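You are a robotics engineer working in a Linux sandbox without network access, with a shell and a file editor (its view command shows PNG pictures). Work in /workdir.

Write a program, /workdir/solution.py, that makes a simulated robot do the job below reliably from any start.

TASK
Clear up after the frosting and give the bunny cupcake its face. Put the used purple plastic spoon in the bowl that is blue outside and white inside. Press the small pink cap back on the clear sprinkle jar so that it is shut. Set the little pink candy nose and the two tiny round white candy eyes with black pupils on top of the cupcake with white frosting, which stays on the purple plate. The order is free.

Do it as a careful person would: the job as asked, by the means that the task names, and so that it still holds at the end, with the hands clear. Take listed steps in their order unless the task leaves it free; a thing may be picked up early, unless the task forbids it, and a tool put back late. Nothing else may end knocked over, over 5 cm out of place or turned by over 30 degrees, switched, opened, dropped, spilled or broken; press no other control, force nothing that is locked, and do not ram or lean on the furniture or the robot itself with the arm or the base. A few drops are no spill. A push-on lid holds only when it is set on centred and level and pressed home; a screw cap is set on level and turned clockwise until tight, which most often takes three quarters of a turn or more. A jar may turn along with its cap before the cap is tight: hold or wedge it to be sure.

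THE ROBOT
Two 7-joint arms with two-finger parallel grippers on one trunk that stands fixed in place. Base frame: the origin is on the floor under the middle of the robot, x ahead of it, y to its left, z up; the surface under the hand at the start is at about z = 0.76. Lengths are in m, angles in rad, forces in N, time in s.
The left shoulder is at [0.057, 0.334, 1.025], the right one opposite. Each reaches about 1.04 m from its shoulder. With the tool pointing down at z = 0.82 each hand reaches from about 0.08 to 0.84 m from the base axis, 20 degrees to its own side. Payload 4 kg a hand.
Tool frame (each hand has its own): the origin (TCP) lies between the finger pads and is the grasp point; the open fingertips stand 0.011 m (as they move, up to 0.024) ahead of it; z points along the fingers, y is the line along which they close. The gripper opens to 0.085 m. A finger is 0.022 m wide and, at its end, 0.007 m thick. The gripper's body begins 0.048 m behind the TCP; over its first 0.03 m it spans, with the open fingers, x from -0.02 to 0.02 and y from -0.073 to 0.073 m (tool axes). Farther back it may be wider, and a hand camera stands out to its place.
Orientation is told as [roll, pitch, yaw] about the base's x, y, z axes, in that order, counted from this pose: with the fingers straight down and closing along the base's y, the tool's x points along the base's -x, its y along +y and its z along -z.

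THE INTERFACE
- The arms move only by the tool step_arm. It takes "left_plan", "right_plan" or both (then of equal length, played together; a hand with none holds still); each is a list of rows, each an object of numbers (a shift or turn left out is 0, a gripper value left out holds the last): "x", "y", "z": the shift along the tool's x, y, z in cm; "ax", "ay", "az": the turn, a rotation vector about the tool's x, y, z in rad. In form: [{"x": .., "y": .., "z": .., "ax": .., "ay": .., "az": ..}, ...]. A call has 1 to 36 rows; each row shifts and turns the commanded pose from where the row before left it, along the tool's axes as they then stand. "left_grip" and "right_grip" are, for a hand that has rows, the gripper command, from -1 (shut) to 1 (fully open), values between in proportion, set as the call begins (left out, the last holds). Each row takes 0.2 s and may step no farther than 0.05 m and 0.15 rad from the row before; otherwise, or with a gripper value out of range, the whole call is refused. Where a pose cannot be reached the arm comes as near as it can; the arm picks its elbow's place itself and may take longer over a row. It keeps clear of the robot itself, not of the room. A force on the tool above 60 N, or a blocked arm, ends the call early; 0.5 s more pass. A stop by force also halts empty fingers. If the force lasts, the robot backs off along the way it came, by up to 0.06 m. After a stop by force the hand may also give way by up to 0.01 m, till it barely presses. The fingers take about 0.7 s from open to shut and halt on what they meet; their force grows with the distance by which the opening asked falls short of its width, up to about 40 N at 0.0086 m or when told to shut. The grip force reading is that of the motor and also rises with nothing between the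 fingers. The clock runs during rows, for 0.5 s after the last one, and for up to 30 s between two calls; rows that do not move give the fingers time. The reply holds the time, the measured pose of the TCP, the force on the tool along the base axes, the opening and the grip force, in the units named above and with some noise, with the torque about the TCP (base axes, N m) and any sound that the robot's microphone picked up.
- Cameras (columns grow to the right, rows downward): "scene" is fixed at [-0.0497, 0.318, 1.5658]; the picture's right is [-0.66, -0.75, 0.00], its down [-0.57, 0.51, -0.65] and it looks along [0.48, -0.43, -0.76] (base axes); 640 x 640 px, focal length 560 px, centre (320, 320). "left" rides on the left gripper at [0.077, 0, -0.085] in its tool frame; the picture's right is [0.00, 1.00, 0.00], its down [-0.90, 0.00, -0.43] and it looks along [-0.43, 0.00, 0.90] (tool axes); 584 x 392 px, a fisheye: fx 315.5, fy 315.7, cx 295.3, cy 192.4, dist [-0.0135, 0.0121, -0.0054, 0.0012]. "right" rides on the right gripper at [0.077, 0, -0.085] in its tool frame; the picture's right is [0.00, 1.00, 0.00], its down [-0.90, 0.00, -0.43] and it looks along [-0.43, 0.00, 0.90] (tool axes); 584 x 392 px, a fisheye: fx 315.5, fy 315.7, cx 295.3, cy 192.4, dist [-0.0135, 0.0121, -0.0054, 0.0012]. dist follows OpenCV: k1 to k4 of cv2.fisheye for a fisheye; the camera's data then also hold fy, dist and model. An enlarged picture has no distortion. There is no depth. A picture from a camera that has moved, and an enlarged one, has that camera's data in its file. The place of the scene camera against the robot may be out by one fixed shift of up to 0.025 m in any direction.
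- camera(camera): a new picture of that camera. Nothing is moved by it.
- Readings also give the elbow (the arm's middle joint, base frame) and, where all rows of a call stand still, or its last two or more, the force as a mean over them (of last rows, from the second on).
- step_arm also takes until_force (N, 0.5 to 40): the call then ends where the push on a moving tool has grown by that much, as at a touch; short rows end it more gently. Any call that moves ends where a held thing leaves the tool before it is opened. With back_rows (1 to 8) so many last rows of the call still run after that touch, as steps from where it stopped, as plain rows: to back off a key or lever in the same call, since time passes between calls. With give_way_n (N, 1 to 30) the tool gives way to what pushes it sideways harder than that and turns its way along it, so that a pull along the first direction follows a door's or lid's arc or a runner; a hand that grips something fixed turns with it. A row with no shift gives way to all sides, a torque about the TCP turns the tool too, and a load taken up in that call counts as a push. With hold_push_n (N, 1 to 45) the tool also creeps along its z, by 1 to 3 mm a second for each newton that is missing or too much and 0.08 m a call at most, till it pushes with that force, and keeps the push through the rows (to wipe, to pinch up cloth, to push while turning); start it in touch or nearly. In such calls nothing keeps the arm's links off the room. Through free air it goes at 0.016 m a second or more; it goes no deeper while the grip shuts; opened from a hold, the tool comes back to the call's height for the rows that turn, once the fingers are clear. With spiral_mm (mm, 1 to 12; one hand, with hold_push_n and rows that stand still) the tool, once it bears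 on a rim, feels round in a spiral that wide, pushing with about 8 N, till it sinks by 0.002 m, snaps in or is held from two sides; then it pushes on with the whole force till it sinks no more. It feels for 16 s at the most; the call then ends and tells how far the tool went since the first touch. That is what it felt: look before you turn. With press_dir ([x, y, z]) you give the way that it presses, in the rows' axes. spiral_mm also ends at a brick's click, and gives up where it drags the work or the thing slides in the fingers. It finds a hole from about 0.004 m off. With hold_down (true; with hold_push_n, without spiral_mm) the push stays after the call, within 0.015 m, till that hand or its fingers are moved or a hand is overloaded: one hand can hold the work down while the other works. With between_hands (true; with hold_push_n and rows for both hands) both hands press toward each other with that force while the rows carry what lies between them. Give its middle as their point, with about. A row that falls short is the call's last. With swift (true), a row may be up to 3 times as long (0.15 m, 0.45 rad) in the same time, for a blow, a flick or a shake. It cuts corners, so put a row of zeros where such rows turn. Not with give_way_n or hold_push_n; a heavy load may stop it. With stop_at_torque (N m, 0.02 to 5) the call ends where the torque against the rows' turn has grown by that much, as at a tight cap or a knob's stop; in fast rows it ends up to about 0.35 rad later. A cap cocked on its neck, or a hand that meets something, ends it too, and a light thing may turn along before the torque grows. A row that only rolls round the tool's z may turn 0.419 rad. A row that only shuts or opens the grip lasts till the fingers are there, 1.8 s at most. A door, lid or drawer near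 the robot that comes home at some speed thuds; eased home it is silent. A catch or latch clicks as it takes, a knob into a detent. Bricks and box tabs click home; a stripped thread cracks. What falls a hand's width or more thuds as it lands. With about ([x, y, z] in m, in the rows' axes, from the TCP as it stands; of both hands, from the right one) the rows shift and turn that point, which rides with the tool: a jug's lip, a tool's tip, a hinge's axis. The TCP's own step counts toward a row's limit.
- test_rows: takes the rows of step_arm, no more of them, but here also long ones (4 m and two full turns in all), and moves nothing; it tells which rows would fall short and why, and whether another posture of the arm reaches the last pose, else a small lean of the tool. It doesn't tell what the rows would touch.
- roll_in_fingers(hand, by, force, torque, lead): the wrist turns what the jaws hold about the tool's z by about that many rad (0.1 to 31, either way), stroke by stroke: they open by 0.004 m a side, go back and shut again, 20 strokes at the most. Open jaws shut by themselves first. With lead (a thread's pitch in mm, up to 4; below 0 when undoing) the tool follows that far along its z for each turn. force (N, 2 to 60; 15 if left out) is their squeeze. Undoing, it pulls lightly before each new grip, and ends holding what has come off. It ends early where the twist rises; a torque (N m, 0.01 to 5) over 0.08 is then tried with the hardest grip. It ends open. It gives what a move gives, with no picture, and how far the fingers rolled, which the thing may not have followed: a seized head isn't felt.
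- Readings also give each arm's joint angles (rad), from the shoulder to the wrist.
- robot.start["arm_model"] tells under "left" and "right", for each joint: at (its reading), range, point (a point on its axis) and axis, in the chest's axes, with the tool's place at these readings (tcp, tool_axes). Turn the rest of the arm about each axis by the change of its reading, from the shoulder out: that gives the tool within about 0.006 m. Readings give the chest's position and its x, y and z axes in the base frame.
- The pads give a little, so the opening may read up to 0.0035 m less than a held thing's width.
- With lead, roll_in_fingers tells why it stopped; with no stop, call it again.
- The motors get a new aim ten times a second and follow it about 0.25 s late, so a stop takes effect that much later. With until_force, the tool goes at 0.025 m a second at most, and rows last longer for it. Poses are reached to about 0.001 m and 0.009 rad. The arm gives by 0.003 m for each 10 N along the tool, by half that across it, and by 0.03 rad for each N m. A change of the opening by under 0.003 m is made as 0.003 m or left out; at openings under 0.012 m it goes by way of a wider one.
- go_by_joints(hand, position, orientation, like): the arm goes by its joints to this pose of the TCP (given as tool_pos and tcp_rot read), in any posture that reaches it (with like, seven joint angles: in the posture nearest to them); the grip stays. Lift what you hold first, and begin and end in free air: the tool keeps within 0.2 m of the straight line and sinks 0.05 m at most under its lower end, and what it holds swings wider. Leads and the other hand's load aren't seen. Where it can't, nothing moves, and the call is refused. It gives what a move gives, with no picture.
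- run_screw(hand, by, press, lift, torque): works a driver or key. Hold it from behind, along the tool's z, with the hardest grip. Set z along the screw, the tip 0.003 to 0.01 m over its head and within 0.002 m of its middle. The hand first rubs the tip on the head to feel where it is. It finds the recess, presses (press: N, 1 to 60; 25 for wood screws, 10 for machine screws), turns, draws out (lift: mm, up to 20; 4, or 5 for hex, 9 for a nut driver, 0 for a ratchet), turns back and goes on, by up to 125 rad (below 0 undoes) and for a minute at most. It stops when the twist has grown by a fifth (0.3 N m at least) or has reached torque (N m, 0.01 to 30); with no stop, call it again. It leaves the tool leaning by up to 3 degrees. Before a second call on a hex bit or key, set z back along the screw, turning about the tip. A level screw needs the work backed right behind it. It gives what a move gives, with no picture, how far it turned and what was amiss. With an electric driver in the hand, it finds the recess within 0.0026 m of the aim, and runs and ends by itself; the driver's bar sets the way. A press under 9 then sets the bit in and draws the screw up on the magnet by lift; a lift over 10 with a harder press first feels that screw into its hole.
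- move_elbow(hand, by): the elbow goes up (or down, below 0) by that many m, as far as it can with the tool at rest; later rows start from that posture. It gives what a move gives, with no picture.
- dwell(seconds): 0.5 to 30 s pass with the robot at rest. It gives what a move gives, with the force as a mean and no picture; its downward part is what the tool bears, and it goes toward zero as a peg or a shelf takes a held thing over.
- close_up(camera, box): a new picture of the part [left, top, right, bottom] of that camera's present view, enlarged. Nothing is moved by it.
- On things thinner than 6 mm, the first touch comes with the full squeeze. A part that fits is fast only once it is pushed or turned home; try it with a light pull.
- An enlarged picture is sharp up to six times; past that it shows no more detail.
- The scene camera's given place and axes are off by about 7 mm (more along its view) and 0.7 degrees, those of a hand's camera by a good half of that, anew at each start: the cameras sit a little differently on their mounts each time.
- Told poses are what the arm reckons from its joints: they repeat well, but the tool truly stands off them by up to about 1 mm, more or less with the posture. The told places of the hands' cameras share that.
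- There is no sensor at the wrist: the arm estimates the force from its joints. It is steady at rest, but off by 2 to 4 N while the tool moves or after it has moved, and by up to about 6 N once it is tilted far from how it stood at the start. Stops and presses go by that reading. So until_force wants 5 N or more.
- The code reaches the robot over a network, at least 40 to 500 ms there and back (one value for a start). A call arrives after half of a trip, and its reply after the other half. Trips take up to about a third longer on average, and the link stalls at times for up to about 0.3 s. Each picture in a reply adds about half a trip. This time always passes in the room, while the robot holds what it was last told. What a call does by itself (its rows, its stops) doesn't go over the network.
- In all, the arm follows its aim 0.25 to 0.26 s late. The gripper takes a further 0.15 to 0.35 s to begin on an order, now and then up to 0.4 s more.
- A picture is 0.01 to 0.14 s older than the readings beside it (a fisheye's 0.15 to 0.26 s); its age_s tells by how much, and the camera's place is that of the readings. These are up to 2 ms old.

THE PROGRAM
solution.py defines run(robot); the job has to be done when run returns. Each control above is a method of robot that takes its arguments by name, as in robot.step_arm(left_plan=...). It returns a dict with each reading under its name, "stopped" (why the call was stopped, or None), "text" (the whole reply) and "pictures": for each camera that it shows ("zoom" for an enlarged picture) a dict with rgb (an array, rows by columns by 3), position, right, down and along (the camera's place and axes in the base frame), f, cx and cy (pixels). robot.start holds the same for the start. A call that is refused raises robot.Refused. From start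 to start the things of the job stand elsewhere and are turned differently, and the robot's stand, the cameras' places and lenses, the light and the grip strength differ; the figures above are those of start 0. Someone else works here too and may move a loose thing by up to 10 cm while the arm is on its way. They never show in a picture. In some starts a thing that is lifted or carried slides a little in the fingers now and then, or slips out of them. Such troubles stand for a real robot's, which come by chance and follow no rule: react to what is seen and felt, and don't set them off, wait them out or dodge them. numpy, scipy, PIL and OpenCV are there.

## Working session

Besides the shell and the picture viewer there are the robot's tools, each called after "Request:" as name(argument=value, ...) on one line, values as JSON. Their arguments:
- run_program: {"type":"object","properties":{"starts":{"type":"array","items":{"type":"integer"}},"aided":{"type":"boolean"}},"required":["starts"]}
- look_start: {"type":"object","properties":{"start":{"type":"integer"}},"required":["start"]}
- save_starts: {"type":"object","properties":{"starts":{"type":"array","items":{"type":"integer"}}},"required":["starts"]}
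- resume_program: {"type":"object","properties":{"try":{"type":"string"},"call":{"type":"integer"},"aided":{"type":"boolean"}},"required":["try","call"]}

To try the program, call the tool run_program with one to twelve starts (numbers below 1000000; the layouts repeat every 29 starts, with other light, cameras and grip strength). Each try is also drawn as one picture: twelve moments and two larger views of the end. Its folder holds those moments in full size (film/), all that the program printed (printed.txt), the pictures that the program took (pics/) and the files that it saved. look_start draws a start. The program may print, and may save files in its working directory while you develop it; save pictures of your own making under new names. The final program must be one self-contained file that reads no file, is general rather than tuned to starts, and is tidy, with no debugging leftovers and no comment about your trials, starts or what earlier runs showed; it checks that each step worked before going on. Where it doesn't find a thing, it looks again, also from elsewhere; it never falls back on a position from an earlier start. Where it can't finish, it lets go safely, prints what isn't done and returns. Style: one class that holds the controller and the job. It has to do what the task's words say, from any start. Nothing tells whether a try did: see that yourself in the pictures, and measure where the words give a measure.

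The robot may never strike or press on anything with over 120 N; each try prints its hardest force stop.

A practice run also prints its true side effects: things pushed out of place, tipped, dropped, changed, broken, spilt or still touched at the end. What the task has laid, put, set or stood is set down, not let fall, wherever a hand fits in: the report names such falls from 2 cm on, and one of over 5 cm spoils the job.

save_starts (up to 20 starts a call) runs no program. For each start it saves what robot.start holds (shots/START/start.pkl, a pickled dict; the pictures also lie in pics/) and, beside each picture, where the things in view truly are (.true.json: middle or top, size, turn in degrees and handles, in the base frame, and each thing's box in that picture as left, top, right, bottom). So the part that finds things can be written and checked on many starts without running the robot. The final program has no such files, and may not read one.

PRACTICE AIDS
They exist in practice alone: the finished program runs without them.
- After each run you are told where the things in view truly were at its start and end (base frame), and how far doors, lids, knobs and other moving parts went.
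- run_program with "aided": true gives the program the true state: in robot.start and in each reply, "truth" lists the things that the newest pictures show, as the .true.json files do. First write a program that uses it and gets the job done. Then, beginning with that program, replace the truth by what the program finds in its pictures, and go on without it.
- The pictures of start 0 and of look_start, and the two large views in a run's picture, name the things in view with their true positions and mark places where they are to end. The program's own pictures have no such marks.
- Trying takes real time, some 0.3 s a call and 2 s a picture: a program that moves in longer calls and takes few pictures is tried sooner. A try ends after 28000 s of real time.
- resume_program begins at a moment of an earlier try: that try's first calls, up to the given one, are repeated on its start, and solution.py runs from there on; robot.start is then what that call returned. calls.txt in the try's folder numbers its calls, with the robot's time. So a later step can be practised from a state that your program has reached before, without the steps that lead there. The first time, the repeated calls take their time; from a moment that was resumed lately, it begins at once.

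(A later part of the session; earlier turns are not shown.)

```bash
cd /workdir; cat src/00_head.py src/05_move.py src/10_camera.py
```

```text
"""Shuts the sprinkle jar, gives the cupcake its face and puts the spoon in the bowl."""
import itertools

import cv2
import numpy as np
from scipy import ndimage
from scipy.optimize import least_squares, minimize
from scipy.spatial.transform import Rotation

PI = np.pi
UP = np.array([0.0, 0.0, 1.0])
RAISED = np.array([0.0, 0.0, 1.0, 0.0, 0.0])
UPRIGHT = np.array([1.0, 1.0, 1.0, 1.0, 0.0])
HANDS = ("left", "right")
SIDE = {"left": 1.0, "right": -1.0}
OTHER = {"left": "right", "right": "left"}
SHOULDER = np.array([0.06, 0.33, 1.025])
ARM_LENGTH = 0.727  # shoulder to wrist, with the elbow still a little bent
HAND_LENGTH = 0.31  # wrist to TCP
CAMERA = np.array([0.077, 0.0, -0.085])  # in the tool frame
TABLE = 0.76
AREA = (0.16, 0.96, -0.76, 0.64)
LEVELS = np.array([4, 12, 20, 28, 36, 46, 56, 66, 78, 90, 105, 120, 140, 160, 175, 190]) / 1000

# Radius and height of the things; the cupcake's height is with its plate.
SIZE = {"cap": (0.0264, 0.010), "jar": (0.0262, 0.104), "bowl": (0.075, 0.068), "cupcake": (0.038, 0.051),
        "nose": (0.006, 0.005), "eye": (0.0045, 0.004), "spoon": (0.0725, 0.012), "bottle": (0.038, 0.172),
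        "plate": (0.098, 0.019), "mint": (0.098, 0.019)}
# For the bowl, the purple and the green plate: between which radii the rim keeps the hand off, and how far to slide it.
DISHES = {"bowl": (0.035, 0.1, 0.058), "plate": (0.07, 0.11, 0.038), "mint": (0.07, 0.11, 0.038)}
# Places along the spoon, from its handle's end to its head's, and its half width there.
SPOON = ((-0.0725, -0.066, 0.024, 0.036, 0.05, 0.064, 0.074), (0.004, 0.0095, 0.0055, 0.0135, 0.0168, 0.0135, 0.003))
LABEL = (0.0615, 0.084)  # heights of the edges of the label's light band
# Opening on the way down, opening asked for the hold, height of the last look before a thing is taken.
# An eye is a small dome that springs out of a firm grip, so it is only just pinched.
GRIPS = {"cap": (0.068, 0.050, 0.03), "nose": (0.022, 0.006, 0.033), "eye": (0.018, 0.0078, 0.033),
         "spoon": (0.028, 0.003, 0.07)}
NECK = 0.0245  # radius of the jar's neck and of the cap's inside
# The way of the cap's low lip: how far past the neck's wall, how deep under the rim, and how much the cap is tilted.
HOOK = ((-0.0035, -0.003, 0.25), (-0.0035, 0.0035, 0.25), (0.0015, 0.0035, 0.25), (0.004, 0.0035, 0.02),
        (0.0035, 0.019, 0.0))
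# Places of the face's parts, from the middle of the frosting.
FACE = {"nose": [(0.021, 0.0, 0.0)], "eye": [(0.005, 0.016, 0.0), (0.005, -0.016, 0.0)]}
# Poses are (x, y, z, yaw, lean): the TCP's place, its turn about the vertical, its tilt about the closing line.
PARK = {hand: np.array([0.36, 0.48 * SIDE[hand], 1.04, PI, 0]) for hand in HANDS}
POSTURE = [0.0, 0.2, -0.5, 1.4, 0.1, 1.55, 2.6]  # joint angles from which an arm reaches all over the table
SURVEY = {"left": [(0.52, 0.40, 1.03, 1.5 * PI), (0.52, 0.20, 1.00, 1.5 * PI), (0.58, 0.18, 1.03, PI),
                   (0.52, 0.22, 1.03, 0.5 * PI), (0.52, 0.00, 1.00, 0.5 * PI)],
          "right": [(0.52, -0.02, 1.00, 1.5 * PI), (0.52, -0.28, 1.03, 1.5 * PI), (0.55, -0.32, 1.03, PI),
                    (0.52, -0.20, 1.00, 0.5 * PI), (0.52, -0.48, 1.03, 0.5 * PI)]}


class CupcakeJob:
    """The controller and the job. A step that goes wrong raises an error and is tried anew."""

    def __init__(self, robot):
        self.robot = robot
        self.state = robot.start
        self.lens = {}
        for hand in HANDS:
            view, (place, turn) = robot.start["pictures"][hand], self.pose(hand)
            self.lens[hand] = dict(view, hand=hand, turn=turn, from_tcp=(view["position"] - place) @ self.axes(view))
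        self.mount = {hand: np.zeros(6) for hand in HANDS}
        self.gain = {hand: np.ones(3) for hand in HANDS}
        self.middle = {}
        self.votes = None
        self.known = {kind: [] for kind in SIZE}
        self.face = {kind: [] for kind in FACE}
        self.blanks = []  # where eyes lie on the cupcake with their pupils down
        self.load = None
        self.twists = itertools.cycle((0.0, 0.26, 0.13, -0.13))
        self.snapped = False
        self.overturned = False
        self.heading = 0.0  # of the spoon, from its handle to its head
        self.swing = 0.0  # after a failure, things are looked at from another side
        self.shunned = np.nan  # and gripped at another yaw
        self.missed = []  # where the last look before a grip showed nothing; a thing found there again was only hidden
        self.trail = []  # where candies were last known to be
        self.stood = {}  # where the dishes that have been slid aside stood before
        self.finished = set()

    # ---------------------------------------------------------------- moving

    @staticmethod
    def turn(yaw, lean=0.0):
        return Rotation.from_euler("yz", [lean, yaw]).as_matrix() @ np.diag([-1.0, 1.0, -1.0])

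    @staticmethod
    def apart(a, b):
        return float(np.hypot(a[0] - b[0], a[1] - b[1]))

    def pose(self, hand):
        turn = Rotation.from_euler("xyz", self.state[hand + "_tcp_rot"]).as_matrix() @ self.turn(0)
        return np.array(self.state[hand + "_tool_pos"], float), turn

    def width(self, hand):
        return self.state[hand + "_width"]

    def where(self, hand):
        """The hand's present pose; the yaw is counted on through the wrist's whole range."""
        place, turn = self.pose(hand)
        forearm = place - HAND_LENGTH * turn[:, 2] - self.state[hand + "_elbow"]
        about = np.arctan2(forearm[1], forearm[0]) + PI - SIDE[hand] * self.state[hand + "_joint angles"][6]
        yaw = np.arctan2(-turn[0, 1], turn[1, 1])
        return np.array([*place, about + (yaw - about + PI) % (2 * PI) - PI, np.arctan2(turn[2, 0], -turn[2, 2])])

    @staticmethod
    def shoulder(hand):
        return SHOULDER * [1, SIDE[hand], 1]

    def yaws(self, hand, place):
        """The least and the greatest yaw that the wrist allows over a place."""
        way = place[:3] - self.shoulder(hand)
        return np.arctan2(way[1], way[0]) + np.array([0.9, 2 * PI - 0.9])

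    def in_reach(self, hand, pose):
        """The pose, drawn toward the shoulder as far as is needed to reach it."""
        arm = pose[:3] - HAND_LENGTH * self.turn(*pose[3:])[:, 2] - self.shoulder(hand)
        out = np.hypot(arm[0], arm[1])
        excess = max(out - np.sqrt(ARM_LENGTH ** 2 - arm[2] ** 2), 0)
        return pose - np.append(arm[:2] / out * excess, np.zeros(3))

    def holding(self, point, yaw, lean, offset):
        """The pose at which a point given in the tool frame lies at a point of the room."""
        return np.array([*(point - self.turn(yaw, lean) @ offset), yaw, lean])

    def rows_through(self, hand, frames):
        """The rows that lead the TCP through these (place, turn)."""
        rows = []
        for (place, turn), (goal, new) in zip([self.pose(hand), *frames], frames):
            values = (*(100 * turn.T @ (goal - place)), *Rotation.from_matrix(turn.T @ new).as_rotvec())
            rows.append(dict(zip(("x", "y", "z", "ax", "ay", "az"), map(float, values))))
        return rows

    def rows(self, hand, path, pace):
        poses = []
        for last, goal in zip([self.where(hand), *path], path):
            count = max(np.linalg.norm((goal - last)[:3]) / pace, np.abs(goal - last)[3:].sum() / 0.12, 1)
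            poses += list(np.linspace(last, goal, int(np.ceil(count)) + 1)[1:])
        return self.rows_through(hand, [(pose[:3], self.turn(*pose[3:])) for pose in poses])

    def play(self, plans, rest=0, width=None, **limits):
        """Plays rows, then some still ones. Tells whether a touch that was asked for ended them."""
        count = max(map(len, plans.values())) + rest
        for first in range(0, count, 36):
            call = {hand + "_plan": (rows + [{"x": 0.0}] * count)[first:min(first + 36, count)]
                    for hand, rows in plans.items()}
            if width is not None:
                call.update({hand + "_grip": float(np.clip(width / 0.0425 - 1, -1, 1)) for hand in plans})
            self.state = self.robot.step_arm(**call, **limits)
            self.snapped |= any(line.startswith("heard") and "snap" in line for line in self.state["text"].split("\n"))
            why = self.state["stopped"] or ""
            if "as much as was asked" in why:
                return True
            if "left the tool" in why:
                if not self.load:
                    return False
                self.lose()
            if why or "out of reach" in self.state["text"]:
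                raise RuntimeError(why or "a pose is out of reach")
        return False

    def move(self, hand, pose, pace=0.04, rest=3, **options):
        return self.play({hand: self.rows(hand, [pose], pace)}, rest, **options)

    def swivel(self, hand, goal, new, width=None):
        """Goes straight to a place while the hand turns the shortest way to any attitude."""
        place, turn = self.pose(hand)
        spin = Rotation.from_matrix(new @ turn.T).as_rotvec()
        frames = [(place + part * (goal - place), Rotation.from_rotvec(part * spin).as_matrix() @ turn)
                  for part in np.linspace(0, 1, 25)[1:]]
        self.play({hand: self.rows_through(hand, frames)}, 3, width)

    def shift(self, hand, way, pace, rest=0, **options):
        """Shifts the commanded pose without turning it."""
        count = max(int(np.ceil(np.linalg.norm(way) / pace)), 1)
        row = dict(zip("xyz", map(float, 100 * self.pose(hand)[1].T @ way / count)))
        return self.play({hand: [row] * count}, rest, **options)

    def settle(self, hand, pose):
        """Takes out what is left of the way to a pose; the arm doesn't follow the smallest steps."""
        for _ in range(2):
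            miss = pose[:3] - self.pose(hand)[0]
            if np.linalg.norm(miss) > 0.0008:
                self.shift(hand, miss, 0.005, rest=3)

    def lower(self, hand, pose):
        """Comes down to a pose through what should be free air."""
        if self.move(hand, pose, pace=0.005, until_force=9):
            raise RuntimeError("the hand met something on its way down")

    def touch(self, hand, depth, force=5, pace=0.001):
        return self.shift(hand, -depth * UP, pace, until_force=force)

    def grip(self, hand, width, rest=4):
        self.play({hand: []}, rest, width)

    def rise(self, hand, by, pace=0.02, **options):
        self.move(hand, self.in_reach(hand, self.where(hand) + by * RAISED), pace, **options)

    def travel(self, hand, goal, width=None):
        """Goes to a pose, or as far over it as is needed, clear of all that lies on the way.

        An empty hand keeps to one level. A load is carried low, rather round tall things than over them,
        and away from the table's front edge."""
        pace, slope, bends = (0.02, 0.02, (0, 0.06, -0.06, 0.12, -0.12)) if self.load else (0.03, 0, (0,))
        relief = np.maximum(self.relief([pace])[0], TABLE + 0.01)
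        body = self.body(max(self.width(hand), width or 0))
        start = self.where(hand)
        steps = np.arange(int(max(self.apart(start, goal) / pace, np.abs(goal - start)[3:].sum() / 0.12)) + 2)
        across = np.cross(UP, (goal - start)[:3]) / max(self.apart(start, goal), 0.1)
        end = goal + max(self.lowest(goal, body, relief) + 0.02 - goal[2], 0) * RAISED
        routes = []
        for bend in bends:
            path = np.linspace(start, goal, len(steps))
            path[:, :3] += bend * np.sin(PI * steps / steps[-1])[:, None] * across
            need = np.array([self.lowest(pose, body, relief) + 0.02 for pose in path])
            need[[0, -1]] = max(need[0], start[2]), end[2]
            path[:, 2] = (need - slope * np.maximum(np.abs(steps - steps[:, None]) - 1, 0)).max(1)
            cost = path[:, 2].mean() + 0.1 * abs(bend) + 2 * np.maximum(0.3 - path[:, 0], 0).max()
            routes.append((cost, [*path, end]))
        path = min(routes, key=lambda route: route[0])[1]
        self.play({hand: self.rows(hand, [self.in_reach(hand, pose) for pose in path], 1.5 * pace)}, 3, width)

    def hover(self, hand, pose, width=None):
        self.travel(hand, pose, width)
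        if self.where(hand)[2] > pose[2] + 0.002:
            self.lower(hand, pose)

    def park(self, hand):
        if np.linalg.norm(self.where(hand) - PARK[hand]) > 0.05:
            self.travel(hand, PARK[hand])

    def unfold(self, hand):
        """Changes the arm's posture if its shoulder or wrist is turned over, or a joint is near its end."""
        angles = np.array(self.state[hand + "_joint angles"])
        if angles[[1, 5]].min() < 0 or np.abs(angles[[0, 2, 4]]).max() > 2.4:
            self.rise(hand, max(1.08 - self.where(hand)[2], 0), pace=0.04)
            self.state = self.robot.go_by_joints(hand=hand, position=[0.42, 0.24 * SIDE[hand], 1.12],
                                                 orientation=[0, 0, 0], like=POSTURE)

    def hand_for(self, *places):
        """The hand that reaches these places best."""
        return min(HANDS, key=lambda hand: max(self.apart(place, self.shoulder(hand)) for place in places))

    def serves(self, hand, place):
        return SIDE[hand] * place[1] > -0.3 and 0.12 < self.apart(place, self.shoulder(hand)) < 0.85

    # ---------------------------------------------------------------- cameras

    @staticmethod
    def axes(view):
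        return np.column_stack([view["right"], view["down"], view["along"]])

    def eye_of(self, view, mount=None):
        """Place and axes (columns right, down, along) of a view, with the mount's error taken out."""
        mount = self.mount[view["hand"]] if mount is None else mount
        axes = self.axes(view)
        return view["position"] + axes @ mount[:3], axes @ Rotation.from_rotvec(mount[3:]).as_matrix()

    @staticmethod
    def fisheye(view, angle):
        k, s = view["dist"], angle * angle
        return angle * (1 + s * (k[0] + s * (k[1] + s * (k[2] + s * k[3]))))

    def pixels(self, view, points):
        place, axes = self.eye_of(view)
        x, y, z = np.moveaxis(((points - place) @ axes).astype(np.float32), -1, 0)
        if "dist" in view:
            off = np.hypot(x, y) + 1e-9
            scale = self.fisheye(view, np.minimum(np.arctan2(off, z), 1.4)) / off
        else:
            scale = 1 / np.maximum(z, 1e-6)
        return np.stack([view["cx"] + view["f"] * x * scale,
                         view["cy"] + view.get("fy", view["f"]) * y * scale], -1).astype(np.float32)

    def rays(self, view, pixels):
        """Directions of pixels in the camera's own axes."""
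        x = (pixels[..., 0] - view["cx"]) / view["f"]
        y = (pixels[..., 1] - view["cy"]) / view.get("fy", view["f"])
        if "dist" not in view:
            return np.stack([x, y, np.ones_like(x)], -1)
        off = np.hypot(x, y) + 1e-9
        angle = off.copy()
        for _ in range(4):
            angle += off - self.fisheye(view, angle)
        return np.stack([np.sin(angle) * x / off, np.sin(angle) * y / off, np.cos(angle)], -1)

    def on_plane(self, view, rays, z, mount=None):
        place, axes = self.eye_of(view, mount)
        way = rays @ axes.T
        return place + way * ((z - place[2]) / np.minimum(way[..., 2:], -1e-3))

    @staticmethod
    def sample(image, pixels):
        flat = pixels.reshape(-1, pixels.shape[-2], 2)
        out = cv2.remap(image, flat, None, cv2.INTER_LINEAR)
        return out.reshape(pixels.shape[:-1] + image.shape[2:])

    @staticmethod
    def grid(bounds, step, z):
        """Points of a level map; its rows run along the base's x, its columns along y."""
        x, y = np.meshgrid(np.arange(bounds[0], bounds[1] + step / 2, step),
                           np.arange(bounds[2], bounds[3] + step / 2, step), indexing="ij")
        return np.stack([x, y, np.full_like(x, z)], -1)

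    @staticmethod
    def spokes(angles):
        return np.stack([np.cos(angles), np.sin(angles), 0 * angles], -1)

    @staticmethod
    def around(point, half):
        return point[0] - half, point[0] + half, point[1] - half, point[1] + half

    def unroll(self, view, points, layer="rgb"):
        """What a view shows at these points, and where the hand leaves it in sight."""
        pixels = self.pixels(view, points)
        return self.sample(view[layer], pixels), self.sample(view["clear"], pixels) > 250

    @staticmethod
    def reach(width):
        """How far the fingertips stand ahead of the TCP."""
        return float(np.interp(width, [0, 0.021, 0.04, 0.054, 0.068, 0.085],
                               [0.0239, 0.0243, 0.0228, 0.0205, 0.0175, 0.0114]))

    def hand_boxes(self, width):
        """The hand as boxes (low and high corner) in its tool frame; the fingers come first."""
        half, tip = width / 2, self.reach(width)
        boxes = []
        for low, high in (([-0.011, half, tip - 0.038], [0.011, half + 0.007, tip]),
                          ([-0.013, half + 0.006, tip - 0.045], [0.013, half + 0.0135, tip - 0.006]),
                          ([-0.019, min(half, 0.02), tip - 0.062], [0.019, half + 0.033, tip - 0.040])):
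            boxes += [(low, high), ([low[0], -high[1], low[2]], [high[0], -low[1], high[2]])]
        boxes += [([-0.021, -0.060, -0.056], [0.021, 0.060, -0.036]),
                  ([-0.021, -0.073, -0.095], [0.021, 0.073, -0.052]),
                  ([-0.040, -0.040, -0.200], [0.040, 0.040, -0.093]),
                  ([-0.055, -0.018, -0.200], [-0.030, 0.018, -0.082]),
                  ([0.030, -0.017, -0.200], [0.099, 0.017, -0.081]),
                  ([0.030, -0.046, -0.200], [0.078, 0.046, -0.133])]
        return np.array(boxes)

    def clear_mask(self, view):
        """255 where the camera looks past its own fingers."""
        rows, cols = view["rgb"].shape[:2]
        pixels = np.stack(np.meshgrid(np.arange(1.5, cols, 4), np.arange(1.5, rows, 4)), -1)
        place, axes = self.eye_of(view)
        tcp, turn = view["tool"]
        way = self.rays(view, pixels) @ (turn.T @ axes).T + 1e-9
        origin = turn.T @ (place - tcp)
        margin = 0.002 if self.mount[view["hand"]].any() else 0.007
        clear = np.ones(way.shape[:2], bool)
        for low, high in self.hand_boxes(view["width"])[:8]:
            a, b = (low - margin - origin) / way, (high + margin - origin) / way
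            clear &= np.minimum(a, b).max(-1) > np.maximum(a, b).min(-1)
        return cv2.resize(clear.astype(np.uint8) * 255, (cols, rows), interpolation=cv2.INTER_NEAREST)

    def white_balance(self, views):
        """Gains for red, green and blue that make the light sides of the fingers a plain grey."""
        greys = []
        for view in views:
            place, turn = view["tool"]
            half = view["width"] / 2 + 0.004
            sides = [[0.011, y, z] for y in (-half, half) for z in np.linspace(-0.018, 0.004, 12)]
            greys += list(self.unroll(view, place + np.array([sides]) @ turn.T)[0][0])
        grey = np.median(greys, 0) + 0.5
        return grey.mean() / grey

    def table_matches(self, views, slack):
        """Patches of the table's pattern seen in two views, as {(view, view): (rays, rays)}."""
        step, half = 0.0015, 13
        points = self.grid(AREA, step, TABLE)
        wide = half + slack
        maps = []
        for view in views:
            rgb, seen = self.unroll(view, points)
            grey = np.log(rgb.astype(np.float32) @ np.float32([0.5, 0.3, 0.2]) + 20)
            whole = cv2.erode(seen.astype(np.uint8), np.ones((2 * wide + 1,) * 2, np.uint8), borderValue=0)
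            maps.append((cv2.GaussianBlur(grey, (0, 0), 0.7) - cv2.GaussianBlur(grey, (0, 0), 4), whole))
        places = np.array([self.eye_of(view)[0] for view in views])
        pairs = {}
        for r in range(wide, points.shape[0] - wide, 22):
            for c in range(wide, points.shape[1] - wide, 22):
                far = np.linalg.norm(places - points[r, c], axis=1)
                good = [i for i in np.argsort(far) if maps[i][1][r, c] and far[i] < 0.52]
                for j in good[1:]:
                    patch = maps[good[0]][0][r - half:r + half + 1, c - half:c + half + 1]
                    if np.percentile(np.abs(patch), 40) < 0.015:
                        break
                    fit = cv2.matchTemplate(maps[j][0][r - wide:r + wide + 1, c - wide:c + wide + 1],
                                            patch, cv2.TM_CCOEFF_NORMED)
                    peak = self.peak(fit)
                    if fit.max() > 0.7 and 0 < min(peak) and max(peak) < 2 * slack:
                        shift = np.append((peak - slack) * step, 0)
                        pairs.setdefault((good[0], j), []).append((points[r, c], points[r, c] + shift))
        return {pair: [self.rays(views[i], self.pixels(views[i], np.array(spots)[:, k]).astype(float))
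                       for k, i in enumerate(pair)] for pair, spots in pairs.items()}

    @staticmethod
    def peak(score):
        """Row and column of a map's highest point, between its cells."""
        r, c = np.unravel_index(np.argmax(score), score.shape)
        spot = np.array([r, c], float)
        if 0 < r < score.shape[0] - 1 and 0 < c < score.shape[1] - 1:
            for k, (a, b, d) in enumerate((score[r - 1:r + 2, c], score[r, c - 1:c + 2])):
                spot[k] += 0.5 * (a - d) / min(a - 2 * b + d, -1e-9)
        return spot

    def calibrate(self, views):
        """Finds how the hand cameras sit on their mounts: all views must agree on the table's pattern."""
        def misses(guess):
            mounts = dict(zip(HANDS, guess.reshape(2, 6)))
            out = [guess / np.tile(np.repeat([0.004, 0.007], 3), 2)]
            for pair, rays in matches.items():
                a, b = (self.on_plane(views[i], ray, TABLE, mounts[views[i]["hand"]])
                        for i, ray in zip(pair, rays))
                out.append((a - b)[:, :2].ravel() / 0.001)
            return np.concatenate(out)

        for slack, losses in ((14, ("soft_l1", "cauchy")), (3, ("cauchy",))):
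            matches = self.table_matches(views, slack)
            guess = np.concatenate([self.mount[hand] for hand in HANDS])
            for loss in losses:
                guess = least_squares(misses, guess, loss=loss, x_scale=0.005).x
            self.mount = dict(zip(HANDS, guess.reshape(2, 6)))
            self.gain = {hand: self.white_balance([view for view in views if view["hand"] == hand]) for hand in HANDS}
            for view in views:
                self.prepare(view)
```

```bash
cd /workdir; cat src/20_find.py src/30_room.py
```

```text
    # ---------------------------------------------------------------- finding things

    def prepare(self, view):
        """Adds to a view the layers by which things are told apart."""
        gain = self.gain[view["hand"]]
        rgb = np.minimum(view["rgb"] * gain / 255, gain.min()).astype(np.float32)
        rgb = cv2.GaussianBlur(rgb, (0, 0), 0.6 if "dist" in view else 1.0)
        hue, sat, val = cv2.split(cv2.cvtColor(rgb, cv2.COLOR_RGB2HSV))
        red, green, blue = cv2.split(rgb)

        def tone(low, high, least, most=1.0, dim=0.15):
            return ((hue - low) % 360 < high - low) & (sat >= least) & (sat <= most) & (val > dim)

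        def spread(a, b):
            return cv2.blur(a * b, (7, 7)) - cv2.blur(a, (7, 7)) * cv2.blur(b, (7, 7))

        warm, cool = red - green, (red + green) / 2 - blue
        ww, cc, wc = spread(warm, warm), spread(cool, cool), spread(warm, cool)
        colours = np.sqrt(np.maximum((ww + cc) / 2 - np.sqrt((ww - cc) ** 2 / 4 + wc ** 2), 0))
        mean = cv2.blur(rgb, (9, 9))
        drab = (mean.max(-1) < 0.55) & (mean.min(-1) > 0.55 * mean.max(-1))
        raw = view["rgb"].astype(np.float32)
        rosy = (raw > [245, 140, 0]).all(-1) & (raw @ [1, -2, 1] > 12)  # pink that is overexposed
        bluish = raw @ [1, 2, -3] < 0
        pink = tone(-62, -14, 0.11, 0.55) | tone(-95, -35, 0.085, 0.3, 0.62) | rosy & bluish
        layers = {"pale": rgb.min(-1), "green": green, "light": np.log(green + 0.03), "blush": warm / (red + 0.02),
                  "sprinkles": drab * np.clip(colours / max(np.median(colours), 0.003) - 1.3, 0, 1),
                  "white": tone(25, 130, 0, 0.35, 0.35) | tone(0, 360, 0, 0.16, 0.42),
                  "salmon": tone(-30, 14, 0.12, 0.6, 0.25) | rosy & ~bluish,
                  "pink": pink * np.clip((val - 0.25) / 0.2, 0, 1),
                  "violet": tone(-105, -79, 0.35), "plate": tone(-75, -40, 0.35),
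                  "mint": tone(135, 185, 0.35, dim=0.3), "blue": tone(195, 245, 0.45, dim=0.1),
                  "yellow": tone(36, 62, 0.55, dim=0.4)}
        rough = spread(val, val) > 0.012 ** 2
        table = tone(0, 360, 0, 0.33, -1) & (val < 0.4) | (val < 0.1)
        table |= tone(-14, 42, 0.2, dim=0) & (val < 0.8) & (rough | (val < 0.3)) & (layers["pale"] < 0.3)
        layers["table"] = cv2.morphologyEx(table.astype(np.uint8), cv2.MORPH_OPEN, np.ones((3, 3), np.uint8))
        view.update({name: layer.astype(np.float32) for name, layer in layers.items()})
        view["clear"] = self.clear_mask(view)
        return view

    @staticmethod
    def ring(inner, outer, step):
        span = np.arange(-int(outer / step), int(outer / step) + 1) * step
        radius = np.hypot(span[:, None], span[None])
        return ((radius >= inner) & (radius <= outer)).astype(np.uint8)

    def ring_mean(self, image, inner, outer, step):
        kernel = self.ring(inner, outer, step).astype(np.float32)
        return cv2.filter2D(image, -1, kernel / kernel.sum(), borderType=cv2.BORDER_CONSTANT)

    def fuse(self, views, layer, points):
        """Mean of a layer over the views that see each point, near views counting most; and where any does."""
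        total, weight = np.zeros((2,) + points.shape[:-1], np.float32)
        for view in views:
            value, seen = self.unroll(view, points, layer)
            share = seen / np.linalg.norm(points - self.eye_of(view)[0], axis=-1) ** 3
            total += value * share
            weight += share
        return total / np.maximum(weight, 1e-6), (weight > 0).astype(np.float32)

    def share(self, views, layer, points, *rings):
        """For each ring about each point of a map, how much of it shows a layer. A ring should be mostly in sight."""
        least = views[0].get("least in sight", 0.7)
        value, seen = self.fuse(views, layer, points)
        step = points[1, 0, 0] - points[0, 0, 0]
        return [self.ring_mean(value, *ring, step) / np.maximum(self.ring_mean(seen, *ring, step), least)
                for ring in rings]

    def amount(self, view, layer, middle, radius):
        """How much of a level disc shows a layer."""
        points = self.grid(self.around(middle, radius), radius / 30, middle[2])
        return float(self.share([view], layer, points, (0, radius))[0][30, 30])

    def score_cap(self, views, points):
        inside, outside = self.share(views, "pink", points, (0, 0.025), (0.032, 0.04))
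        return inside - outside

    def score_bottle(self, views, points):
        """The lid of the syrup bottle, which stands in the way and is too clear to show in the height map."""
        inside, outside = self.share(views, "yellow", points, (0, 0.015), (0.028, 0.036))
        return inside - outside

    def score_bowl(self, views, points):
        inside, outside = self.share(views, "white", points, (0.03, 0.072), (0.08, 0.09))
        spoon, = self.share(views, "violet", points, (0.03, 0.072))
        blue, = self.share(views, "blue", points, (0.06, 0.1))
        return inside + spoon - 1.2 * outside + np.minimum(5 * blue, 0.1)

    def score_plate(self, views, points, kind):
        inside, outside = self.share(views, kind, points, (0.06, 0.096), (0.11, 0.125))
        return inside - outside

    def score_cupcake(self, views, points):
        inside, outside = self.share(views, "white", points, (0, 0.03), (0.042, 0.05))
        plate, = self.share(views, "plate", points, (0.042, 0.065))
        return (inside - outside) * np.minimum(plate / 0.3, 1)

    def score_jar(self, views, points):
        """An upright tube full of many colours, with a lighter label above them."""
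        heights = TABLE + np.array([0.02, 0.04, 0.068, 0.078, 0.093])
        total, count = np.zeros((2,) + points.shape[:-1], np.float32)
        for view in views:
            way = self.eye_of(view)[0] - points
            angles = np.arctan2(way[..., 1], way[..., 0]) + np.array([-0.8, 0, 0.8])[:, None, None]
            wall = points * [1, 1, 0] + SIZE["jar"][0] * self.spokes(angles)
            pixels = self.pixels(view, wall + heights[:, None, None, None, None] * UP)
            light, clear = (self.sample(layer, pixels) for layer in (np.log(view["pale"] + 0.1), view["clear"]))
            band = light[2:4].mean((0, 1)) - (light[:2].mean((0, 1)) + light[4].mean(0)) / 2
            total += np.clip(band / 0.3, 0, 1) * (clear > 250).all((0, 1))
            count += (clear > 250).all((0, 1))
        filling, = self.share(views, "sprinkles", points - 0.074 * UP, (0, 0.02))
        return filling * (0.3 + 0.7 * total / np.maximum(count, min(len(views), 2)))

    def score_candy(self, views, points, kind):
        """A light spot of a candy's size, white for an eye and reddish for the nose."""
        step = points[1, 0, 0] - points[0, 0, 0]
        radius = SIZE[kind][0]
        rim = self.ring(radius + 0.004, radius + 0.0055, step)
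        lifts, blush = [], 0
        for view in views:
            pale, seen = self.unroll(view, points, "pale")
            ground = (cv2.dilate(pale, rim) + 2 * self.ring_mean(pale, radius + 0.003, radius + 0.0055, step)) / 3
            lift = (self.ring_mean(pale, 0, radius - 0.0005, step) - ground) / 0.35
            lifts.append(np.clip(lift, 0, 1.2) * cv2.erode(seen.astype(np.uint8), rim))
            blush += lifts[-1] * self.ring_mean(self.unroll(view, points, "blush")[0], 0, 0.003, step)
        blush /= np.sum(lifts, 0) + 1e-6
        suits = (0.16 - blush) / 0.08 if kind == "eye" else (blush - 0.05) / 0.08
        return np.sort(lifts, 0)[-3:].mean(0) * np.clip(suits, 0.6, 1)

    @staticmethod
    def spoon_points(middle, heading):
        """Points that fill the outline of a spoon whose head points at this heading."""
        along, across = np.meshgrid(np.linspace(-0.0725, 0.0725, 59), np.linspace(-0.016, 0.016, 17))
        inside = np.abs(across) <= np.interp(along, *SPOON)
        points = np.column_stack([along[inside], across[inside], 0 * along[inside]])
        return middle + Rotation.from_rotvec(heading * UP).apply(points)

    def spoons(self, views, points):
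        """Middle and heading of each violet shape that the spoon's outline fits. What is hidden doesn't count."""
        step = points[1, 0, 0] - points[0, 0, 0]
        violet, table = (self.fuse(views, layer, points)[0] for layer in ("violet", "table"))
        evidence = cv2.GaussianBlur(violet - table, (0, 0), 0.0015 / step)

        def misfit(guess):
            cells = (self.spoon_points(np.append(guess[:2], 0), guess[2]) - points[0, 0]) / step
            return -ndimage.map_coordinates(evidence, cells.T[:2], order=1).mean()

        shapes = cv2.morphologyEx((violet > 0.4).astype(np.uint8), cv2.MORPH_CLOSE, self.ring(0, 0.008, step))
        labels, count = ndimage.label(shapes)
        areas = ndimage.sum(violet, labels, range(count + 1)) * step ** 2
        found = []
        for label in [label for label in np.argsort(-areas) if label and areas[label] > 0.0005][:3]:
            body = points[labels == label][:, :2]
            way = np.linalg.svd(body - body.mean(0), full_matrices=False)[2][0]
            guesses = [np.append(body.mean(0) + shift * way, np.arctan2(way[1], way[0]) + flip)
                       for shift in np.linspace(-0.05, 0.05, 21) for flip in (0, PI)]
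            simplex = min(guesses, key=misfit) + np.eye(4, 3, -1) * [0.003, 0.003, 0.05]
            fit = minimize(misfit, simplex[0], method="Nelder-Mead", options={"initial_simplex": simplex})
            if -fit.fun > max(0.22, 200 * areas[label]):
                found.append((np.append(fit.x[:2], points[0, 0, 2]), fit.x[2]))
        return found

    def spot(self, kind, views, bounds=AREA):
        """Likely places of a thing in these views, the likeliest first."""
        step, z, least = {"cap": (0.002, 0.006, 0.3), "bowl": (0.003, 0.068, 0.7), "jar": (0.004, 0.104, 0.22),
                          "cupcake": (0.002, 0.042, 0.5), "spoon": (0.002, 0.005, 0), "bottle": (0.003, 0.162, 0.45),
                          "nose": (0.0012, 0.003, 0.5), "eye": (0.0012, 0.002, 0.6),
                          "plate": (0.004, 0.016, 0.45), "mint": (0.004, 0.016, 0.45)}[kind]
        points = self.grid(bounds, step, TABLE + z)
        if kind == "spoon":
            return [middle for middle, _ in self.spoons(views, points)]
        if kind in FACE:
            score = self.score_candy(views, points, kind)
        elif kind in ("plate", "mint"):
            score = self.score_plate(views, points, kind)
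        else:
            score = getattr(self, "score_" + kind)(views, points)
        found = []
        while len(found) < 4 and score.max() > least:
            near = np.linalg.norm(points - points.reshape(-1, 3)[np.argmax(score)], axis=-1) < 2 * SIZE[kind][0]
            weight = np.maximum(score - 0.85 * score.max(), 0) * near
            found.append((points * weight[..., None]).sum((0, 1)) / weight.sum())
            score[near] = 0
        return found

    # ---------------------------------------------------------------- room for the hand

    def carve(self, view):
        """Counts for each cell over the table how many views show it and look through it, and sums their colours."""
        points = self.grid(AREA, 0.005, TABLE) + LEVELS[:-1, None, None, None] * UP
        pixels = self.pixels(view, points)
        seen = self.sample(view["clear"], pixels) > 250
        through = self.sample(view["table"], pixels) > 0.5
        through |= (self.sample(view["plate"] + view["mint"], pixels) > 0.5) & (points[..., 2] > TABLE + 0.019)
        blush, pale = (self.sample(view[layer], pixels) for layer in ("blush", "pale"))
        self.votes += seen * np.array([seen, through, blush, pale, blush ** 2 + pale ** 2])

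    def relief(self, margins, without=None):
        """Height maps of what stands on the table, widened by each margin, without a given (place, radius)."""
        seen, through, blush, pale, squares = self.votes
        solid = (seen >= 2) & (through <= seen // 5)
        agreed = squares * seen - blush ** 2 - pale ** 2 < (0.08 * seen) ** 2
        solid = ndimage.binary_opening(solid & (agreed | (LEVELS[:-1, None, None] < 0.05)), np.ones((1, 3, 3)))
        tops = (solid * LEVELS[1:, None, None]).astype(np.float32)
        broad = ndimage.grey_opening(tops.max(0), 6)  # glints seem tall and thin
        coarse = np.maximum(tops[LEVELS[1:] < 0.05].max(0), broad)
        points = self.grid(AREA, 0.002, TABLE)
        height = cv2.resize(coarse, points.shape[1::-1], interpolation=cv2.INTER_NEAREST)

        def disc(place, radius):
            return np.hypot(points[..., 0] - place[0], points[..., 1] - place[1]) <= radius

        things = [(place, *SIZE[kind]) for kind in ("bowl", "jar", "cupcake") for place in self.known[kind][:1]]
        for place, radius, top in things:
            height[disc(place, radius + 0.012)] = np.minimum(height[disc(place, radius + 0.012)], top)
        things += [(place, *SIZE[kind]) for kind in ("nose", "eye", "cap", "bottle") for place in self.known[kind][:2]]
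        things += [(place, SIZE[kind][0], SIZE["cupcake"][1] + 0.012) for kind in FACE for place in self.face[kind]]
        if without:
            height[disc(*without)] = 0
        for place, radius, top in things:
            if not without or self.apart(place, without[0]) > 0.005:
                height[disc(place, radius)] = np.maximum(height[disc(place, radius)], top)
        return [TABLE + cv2.dilate(height, self.ring(0, margin + 1e-6, 0.002)) for margin in margins]

    def body(self, width, sight=False):
        """Points on the underside of the hand and of its load, in the tool frame; with sight, the camera's line too."""
        parts = [self.load["shape"]] if self.load else []
        for index, (low, high) in enumerate(self.hand_boxes(width)):
            step = 0.003 if index < 4 else 0.007
            x, y = (np.linspace(low[k], high[k], int((high[k] - low[k]) / step) + 2) for k in (0, 1))
            parts.append(np.stack(np.meshgrid(x, y, high[2]), -1).reshape(-1, 3))
        if sight:
            parts.append(np.linspace([0.012, 0, 0.004], CAMERA, 20))
        return np.concatenate(parts)

    @staticmethod
    def under(chart, points):
        """What a map of the table holds under these points."""
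        cells = np.clip(np.round((points[..., :2] - AREA[::2]) / 0.002).astype(int), 0, np.array(chart.shape) - 1)
        return chart[cells[..., 0], cells[..., 1]]

    def lowest(self, pose, body, relief):
        """How low the TCP can come at a pose before the hand meets something."""
        points = body @ self.turn(*pose[3:]).T
        return float((self.under(relief, points + pose[:3]) - points[:, 2]).max())

    def best_pose(self, hand, poses, width, without):
        """Of these poses, the one in reach that leaves the hand most room, leans least and is turned least."""
        reliefs = self.relief((0.002, 0.004, 0.008, 0.014, 0.022), without)
        body = self.body(width, sight=True)
        now = self.where(hand)[3]

        def cost(pose):
            least, most = self.yaws(hand, pose)
            if not least <= pose[3] <= most:
                return np.inf
            above, outward = pose + 0.012 * RAISED, (pose[:3] - self.shoulder(hand)) * [1, 1, 0]
            inward = max(-self.turn(*pose[3:])[:, 2] @ outward / np.linalg.norm(outward), 0)
            points = pose[:3] + body @ self.turn(*pose[3:]).T
            depths = np.clip([self.under(relief, points) - points[:, 2] - 0.001 for relief in reliefs], 0, 0.02)
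            clash = np.sqrt(depths.max(1)) + np.sqrt(depths.mean(1))
            turning = 0.04 * abs(pose[3] - now) + 0.02 * abs(pose[3] - (least + most) / 2)
            return (clash @ [60, 30, 10, 3, 1] + 3000 * self.apart(above, self.in_reach(hand, above))
                    + 5 * abs(pose[4]) + 10 * inward ** 2 + turning)

        return min(poses, key=cost)

    def stances(self, hand, place, leans=(0, 0.07, 0.13, 0.2, 0.28, -0.13, -0.28)):
        return [(yaw, lean) for yaw in np.linspace(*self.yaws(hand, place) + [0.05, -0.05], 45) for lean in leans]

    def tips(self, hand, kind, lean):
        """The point of the tool frame that is to meet a thing: between the fingers, level with their lowest corner.

        Leaning fingers take a candy near that corner, where they reach down to it."""
        aside = np.clip(0.011 - 0.0007 / max(abs(lean), 0.01), 0, {"eye": 0.008, "nose": 0.006}.get(kind, 0))
        ahead = self.reach(GRIPS[kind][0]) + (0.011 - aside) * np.tan(abs(lean))
        return np.array([-aside * np.sign(lean), self.middle[hand], ahead])
```

```bash
cd /workdir; cat src/40_look.py
```

```text
    # ---------------------------------------------------------------- looking

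    def picture(self, hand, reply):
        """The picture of a reply. Its place is reckoned from the TCP's, so that both share their small errors."""
        view, = reply["pictures"].values()
        position = self.pose(hand)[0] + self.axes(view) @ self.lens[hand]["from_tcp"]
        return self.prepare(dict(view, position=position, hand=hand, tool=self.pose(hand), width=self.width(hand)))

    def look(self, hand):
        return self.picture(hand, self.robot.camera(camera=hand))

    def zoom(self, hand, point, half):
        """An enlarged picture of what lies within half of a point."""
        lens, (place, turn) = self.lens[hand], self.pose(hand)
        view = dict(lens, **{axis: turn @ lens["turn"].T @ lens[axis] for axis in ("right", "down", "along")})
        view["position"] = place + self.axes(view) @ lens["from_tcp"]
        size = np.array(lens["rgb"].shape[1::-1])
        span = np.clip(half * lens["f"] / np.linalg.norm(point - view["position"]), 40, size[1] / 2 - 1)
        middle = np.clip(self.pixels(view, point), span, size - span - 1)
        box = [int(value) for value in (*(middle - span), *(middle + span))]
        return self.picture(hand, self.robot.close_up(camera=hand, box=box))

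    def finger_middle(self, hand):
        """How far to the side of the TCP the camera sees the middle between its fingers' grey sides."""
        place, turn = self.pose(hand)
        view = self.zoom(hand, place + turn @ [0.011, 0, 0.005], 0.026)
        z, y = np.meshgrid(np.linspace(-0.008, 0.008, 30), np.arange(-0.024, 0.024, 0.0001), indexing="ij")
        grey = self.unroll(view, np.stack([0 * z + 0.011, y, z], -1) @ turn.T + place, "green")[0]
        grey = np.log(np.median(grey, 0) + 0.02)
        shifts = np.arange(-0.005, 0.005, 0.0001)
        score = 0
        for side in (-1, 1):
            for edge, inward in ((0.0015, 1), (0.0065, -1)):
                for off in (0.0002, 0.0006):
                    line = shifts + side * (view["width"] / 2 + edge)
                    light, dark = (np.interp(line + sign * side * inward * off, y[0], grey) for sign in (1, -1))
                    score += np.clip(light - dark, 0, 0.4)
        return float(shifts[np.argmax(ndimage.gaussian_filter1d(score, 2))])

    def survey(self):
        """Looks over the whole table with both hands and notes where things seem to be."""
        self.play({hand: self.rows(hand, [self.in_reach(hand, np.maximum(self.where(hand), [-9, -9, 1, -9, -9]))], 0.04)
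                   for hand in HANDS}, 1)
        views = []
        for index in range(len(SURVEY["left"])):
            self.play({hand: self.rows(hand, [np.append(SURVEY[hand][index], 0)], 0.045) for hand in HANDS}, 3, 0.085)
            views += [self.look(hand) for hand in HANDS]
        if not self.middle:
            self.calibrate(views)
            self.play({hand: [] for hand in HANDS}, 6, 0.02)
            self.middle = {hand: self.finger_middle(hand) for hand in HANDS}
        self.votes = np.zeros((5, len(LEVELS) - 1) + self.grid(AREA, 0.005, TABLE).shape[:2], np.float32)
        for view in views:
            self.carve(view)
        self.known = {kind: self.spot(kind, views) for kind in SIZE}

    def fit_edges(self, view, layer, edges, bounds, spread, limit):
        """Fits a shape to where a layer falls off. edges(centre) gives points on it and their outward ways."""
        def loss(centre, spread):
            points, ways = edges(centre)
            offsets = spread * np.array([[-0.15, -0.4, -1], [0.15, 0.4, 1]])
            level = self.unroll(view, points + offsets[..., None, None] * ways, layer)[0]
            return -np.clip((level[0] - level[1]) / limit, -0.3, 1).mean()

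        best = min(self.grid(bounds, 0.001, 0)[..., :2].reshape(-1, 2), key=lambda centre: loss(centre, spread))
        for scale in (1, 0.25):
            simplex = best + 0.001 * scale * np.eye(3, 2, -1)
            best = minimize(loss, best, args=(scale * spread,), method="Nelder-Mead",
                            options={"initial_simplex": simplex, "xatol": 2e-5, "fatol": 1e-4}).x
        return best, -loss(best, spread)

    def measure_jar(self, view, guess, span):
        """The jar's axis, from the two edges of its label."""
        camera = self.eye_of(view)[0]

        def edges(centre):
            angles = np.arctan2(camera[1] - centre[1], camera[0] - centre[0]) + np.linspace(-1.05, 1.05, 25)
            arc = np.append(centre, TABLE) + SIZE["jar"][0] * self.spokes(angles)
            return np.vstack([arc + z * UP for z in LABEL]), np.repeat([-UP, UP], len(arc), 0)

        centre, fit = self.fit_edges(view, "light", edges, self.around(guess, span), 0.008, 0.4)
        return np.append(centre, TABLE + SIZE["jar"][1]) if fit > 0.55 else None

    def measure_cap(self, view, guess):
        """The middle of a level cap: from its outline or, if it lies open side up, from the inner edge of its rim."""
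        camera = self.eye_of(view)[0]
        ways = self.spokes(np.linspace(0, 2 * PI, 72, endpoint=False))

        def outline(centre):
            wall = np.append(centre, guess[2]) + SIZE["cap"][0] * ways
            near = ((camera - wall) * ways).sum(1) > 0
            return wall + np.where(near, -0.005, 0.004)[:, None] * UP, ways

        def rim(centre):
            return np.append(centre, guess[2] + 0.005) + NECK * ways, -ways

        centre, fit = self.fit_edges(view, "pink", outline, self.around(guess, 0.014), 0.003, 1)
        inner, hollow = self.fit_edges(view, "light", rim, self.around(centre, 0.007), 0.0015, 0.4)
        self.overturned = fit > 0.3 and hollow > 0.55
        return np.append(inner if self.overturned else centre, guess[2]) if fit > 0.5 or self.overturned else None

    def candies(self, view, kind, middle, span):
        """Candies of a kind that lie within span of a point at the height of their middles, the nearest first.

        "eye" is an eye with its pupil up, "blank" one that shows only white."""
        step = 0.0003
        lift = {"eye": 0.0016, "blank": 0.0005, "nose": 0.0005}[kind]
        points = self.grid(self.around(middle, span + 0.012), step, middle[2] + lift)
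        pale, seen = self.unroll(view, points, "pale")
        salmon, white, green, plate = (self.unroll(view, points, layer)[0]
                                       for layer in ("salmon", "white", "green", "plate"))

        def rank(radius, share):
            moves = np.round(radius / step * self.spokes(np.arange(16) * PI / 8)[:, :2]).astype(int)
            return np.quantile([np.roll(pale, move, (0, 1)) for move in moves], share, axis=0)

        if kind == "eye":
            pupil, ball = self.ring_mean(green, 0, 0.0017, step), rank(0.0029, 0.25)
            score = np.minimum((ball - pupil) / (ball + 0.12) / 0.55, 1.5) * (pupil < 0.55 * ball)
            score *= self.ring_mean(plate, 0.0025, 0.0035, step) < 0.4
        elif kind == "blank":
            ball, ground = rank(0.0035, 0.15), rank(0.0058, 0.75)
            score = (ball - ground) / (ball + 0.12) / 0.5 * (1 - self.ring_mean(salmon, 0, 0.0055, step))
        else:
            inside = self.ring_mean(salmon, 0, 0.005, step)
            paler = (rank(0.002, 0.3) - rank(0.008, 0.7)) / (rank(0.002, 0.3) + 0.12) / 0.4
            outside = np.minimum(self.ring_mean(salmon, 0.0075, 0.0095, step), 1 - np.clip(paler, 0, 1))
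            glare = self.ring_mean(white, 0, 0.005, step) * np.minimum(inside / 0.3, 1)
            score = inside + glare * (1 - 0.5 * self.ring_mean(white, 0.0075, 0.0095, step)) - 2 * outside
            if middle[2] < TABLE + 0.02:  # a sugar ear is pink too, but no paler than its rim
                score *= 0.85 * np.clip(paler / 0.5, 0, 1)
            else:  # its flat top may shine as white as the frosting, which leaves a pink rim
                rim = self.ring_mean(cv2.dilate(salmon, self.ring(0, 0.002, step)), 0.0045, 0.006, step)
                score = np.maximum(score, rim - 2 * outside)
        score = cv2.GaussianBlur(score.astype(np.float32), (0, 0), 1.5) * seen
        score[np.linalg.norm((points - middle)[..., :2], axis=-1) > span] = 0
        found = []
        while score.max() > 0.55:
            near = np.linalg.norm(points - points.reshape(-1, 3)[np.argmax(score)], axis=-1) < 0.0075
            weight = np.maximum(score - 0.8 * score.max(), 0) * near
            found.append((points * weight[..., None]).sum((0, 1)) / weight.sum() - lift * UP)
            score[near] = 0
        return sorted(found, key=lambda place: self.apart(place, middle))

    def covered(self, view, place):
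        """Whether what seems to lie at a place lies on the frosting or is held between the fingers."""
        camera = self.eye_of(view)[0]
        covers = [(np.append(cake[:2], TABLE + SIZE["cupcake"][1]), 0.034) for cake in self.known["cupcake"][:1]]
        covers += [(self.load_place(), 0.005)] if self.load else []
        return any(self.apart(camera + (place - camera) * (cover - camera)[2] / (place - camera)[2], cover) < radius
                   for cover, radius in covers)

    def measure(self, hand, kind, guess, view=None):
        """The place of a thing that should be near guess, from a new close look; None if it isn't there."""
        if kind in FACE:
            middle = np.append(guess[:2], TABLE + SIZE[kind][1] / 2)
            view = self.zoom(hand, middle, 0.024)
            found = self.candies(view, kind, middle, 0.012)
            if kind == "eye" and found:
                self.overturned = False
            elif kind == "eye" and (blanks := self.candies(view, "blank", middle, 0.012)):
                pupils = self.candies(view, kind, blanks[0], 0.005)
                found, self.overturned = pupils or blanks, not pupils
            found = [place for place in found if not self.covered(view, place)]
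        elif kind == "jar":
            found = [self.measure_jar(self.zoom(hand, np.append(guess[:2], TABLE + 0.07), 0.06), guess, 0.028)]
        elif kind == "cap":
            middle = np.append(guess[:2], TABLE + 0.005)
            found = [self.measure_cap(self.zoom(hand, middle, 0.05), middle)]
        elif kind == "spoon":
            found = self.spoons([view or self.look(hand)], self.grid(self.around(guess, 0.18), 0.0015, TABLE + 0.005))
            self.heading = found[0][1] if found else self.heading
            found = [middle for middle, _ in found]
        else:
            view = {**(view or self.look(hand)), "least in sight": 0.2}
            found = self.spot(kind, [view], self.around(guess, SIZE[kind][0] + 0.06))
            found = [place for place in found if self.apart(place, guess) < 0.03]
        return found[0] if found else None

    def peer(self, hand, kind, guess, swing=0.0):
        """Brings the hand's camera over a place and takes a picture."""
        self.park(OTHER[hand])
        ahead, height = {"jar": (-0.015, 0.195), "bowl": (0.03, 0.19), "cupcake": (0.045, 0.11)}.get(kind, (0.04, 0.16))
        least, most = self.yaws(hand, guess)
        now = self.where(hand)
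        yaw = np.clip(now[3], least + 0.3, most - 0.3)
        yaw += swing if yaw < (least + most) / 2 else -swing
        if self.apart(guess, self.shoulder(hand)) > 0.64:
            yaw = (least + most) / 2 + swing / 3 - (PI / 2 if kind == "jar" else 0)
        point = np.append(guess[:2], TABLE + height)
        goal = self.holding(point - ahead * self.turn(yaw)[:, 0], yaw, now[4] if self.load else 0, np.zeros(3))
        self.travel(hand, goal, None if self.load else 0.02 if kind in FACE else 0.085)
        view = self.look(hand)
        self.carve(view)
        return view

    def besides(self, places, others, gap=0.011):
        """The places that are near none of the others."""
        return [place for place in places if all(self.apart(place, other) > gap for other in others)]

    def find(self, kind, hand=None, partner=None):
        """Looks for a thing where it was seen, round about, from another side, and at last all over the table.

        Returns the hand that is over it, and its place."""
        for swing in (self.swing, 1.8, None, 0, 1.8):
            if swing is None:
                if self.load:
                    break
                self.survey()
                continue
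            guesses, tried = list(self.known[kind]), []
            while guesses and len(tried) < 5:
                guess = guesses.pop(0)
                looker = hand or self.hand_for(guess, *self.known[partner][:1] if partner else ())
                if not self.serves(looker, guess) or self.load and self.apart(guess, self.known[kind][0]) > 0.2:
                    continue
                view = self.peer(looker, kind, guess, swing)
                place = self.measure(looker, kind, guess, view)
                tried.append(guess)
                if place is not None:
                    self.forget(kind, place, *tried)
                    self.known[kind].insert(0, place)
                    return looker, place
                guesses = self.spot(kind, [view], self.around(guess, SIZE[kind][0] + 0.15))[:2] + guesses
                guesses = self.besides(guesses, tried)
        raise LookupError("the %s was not found" % kind)
```

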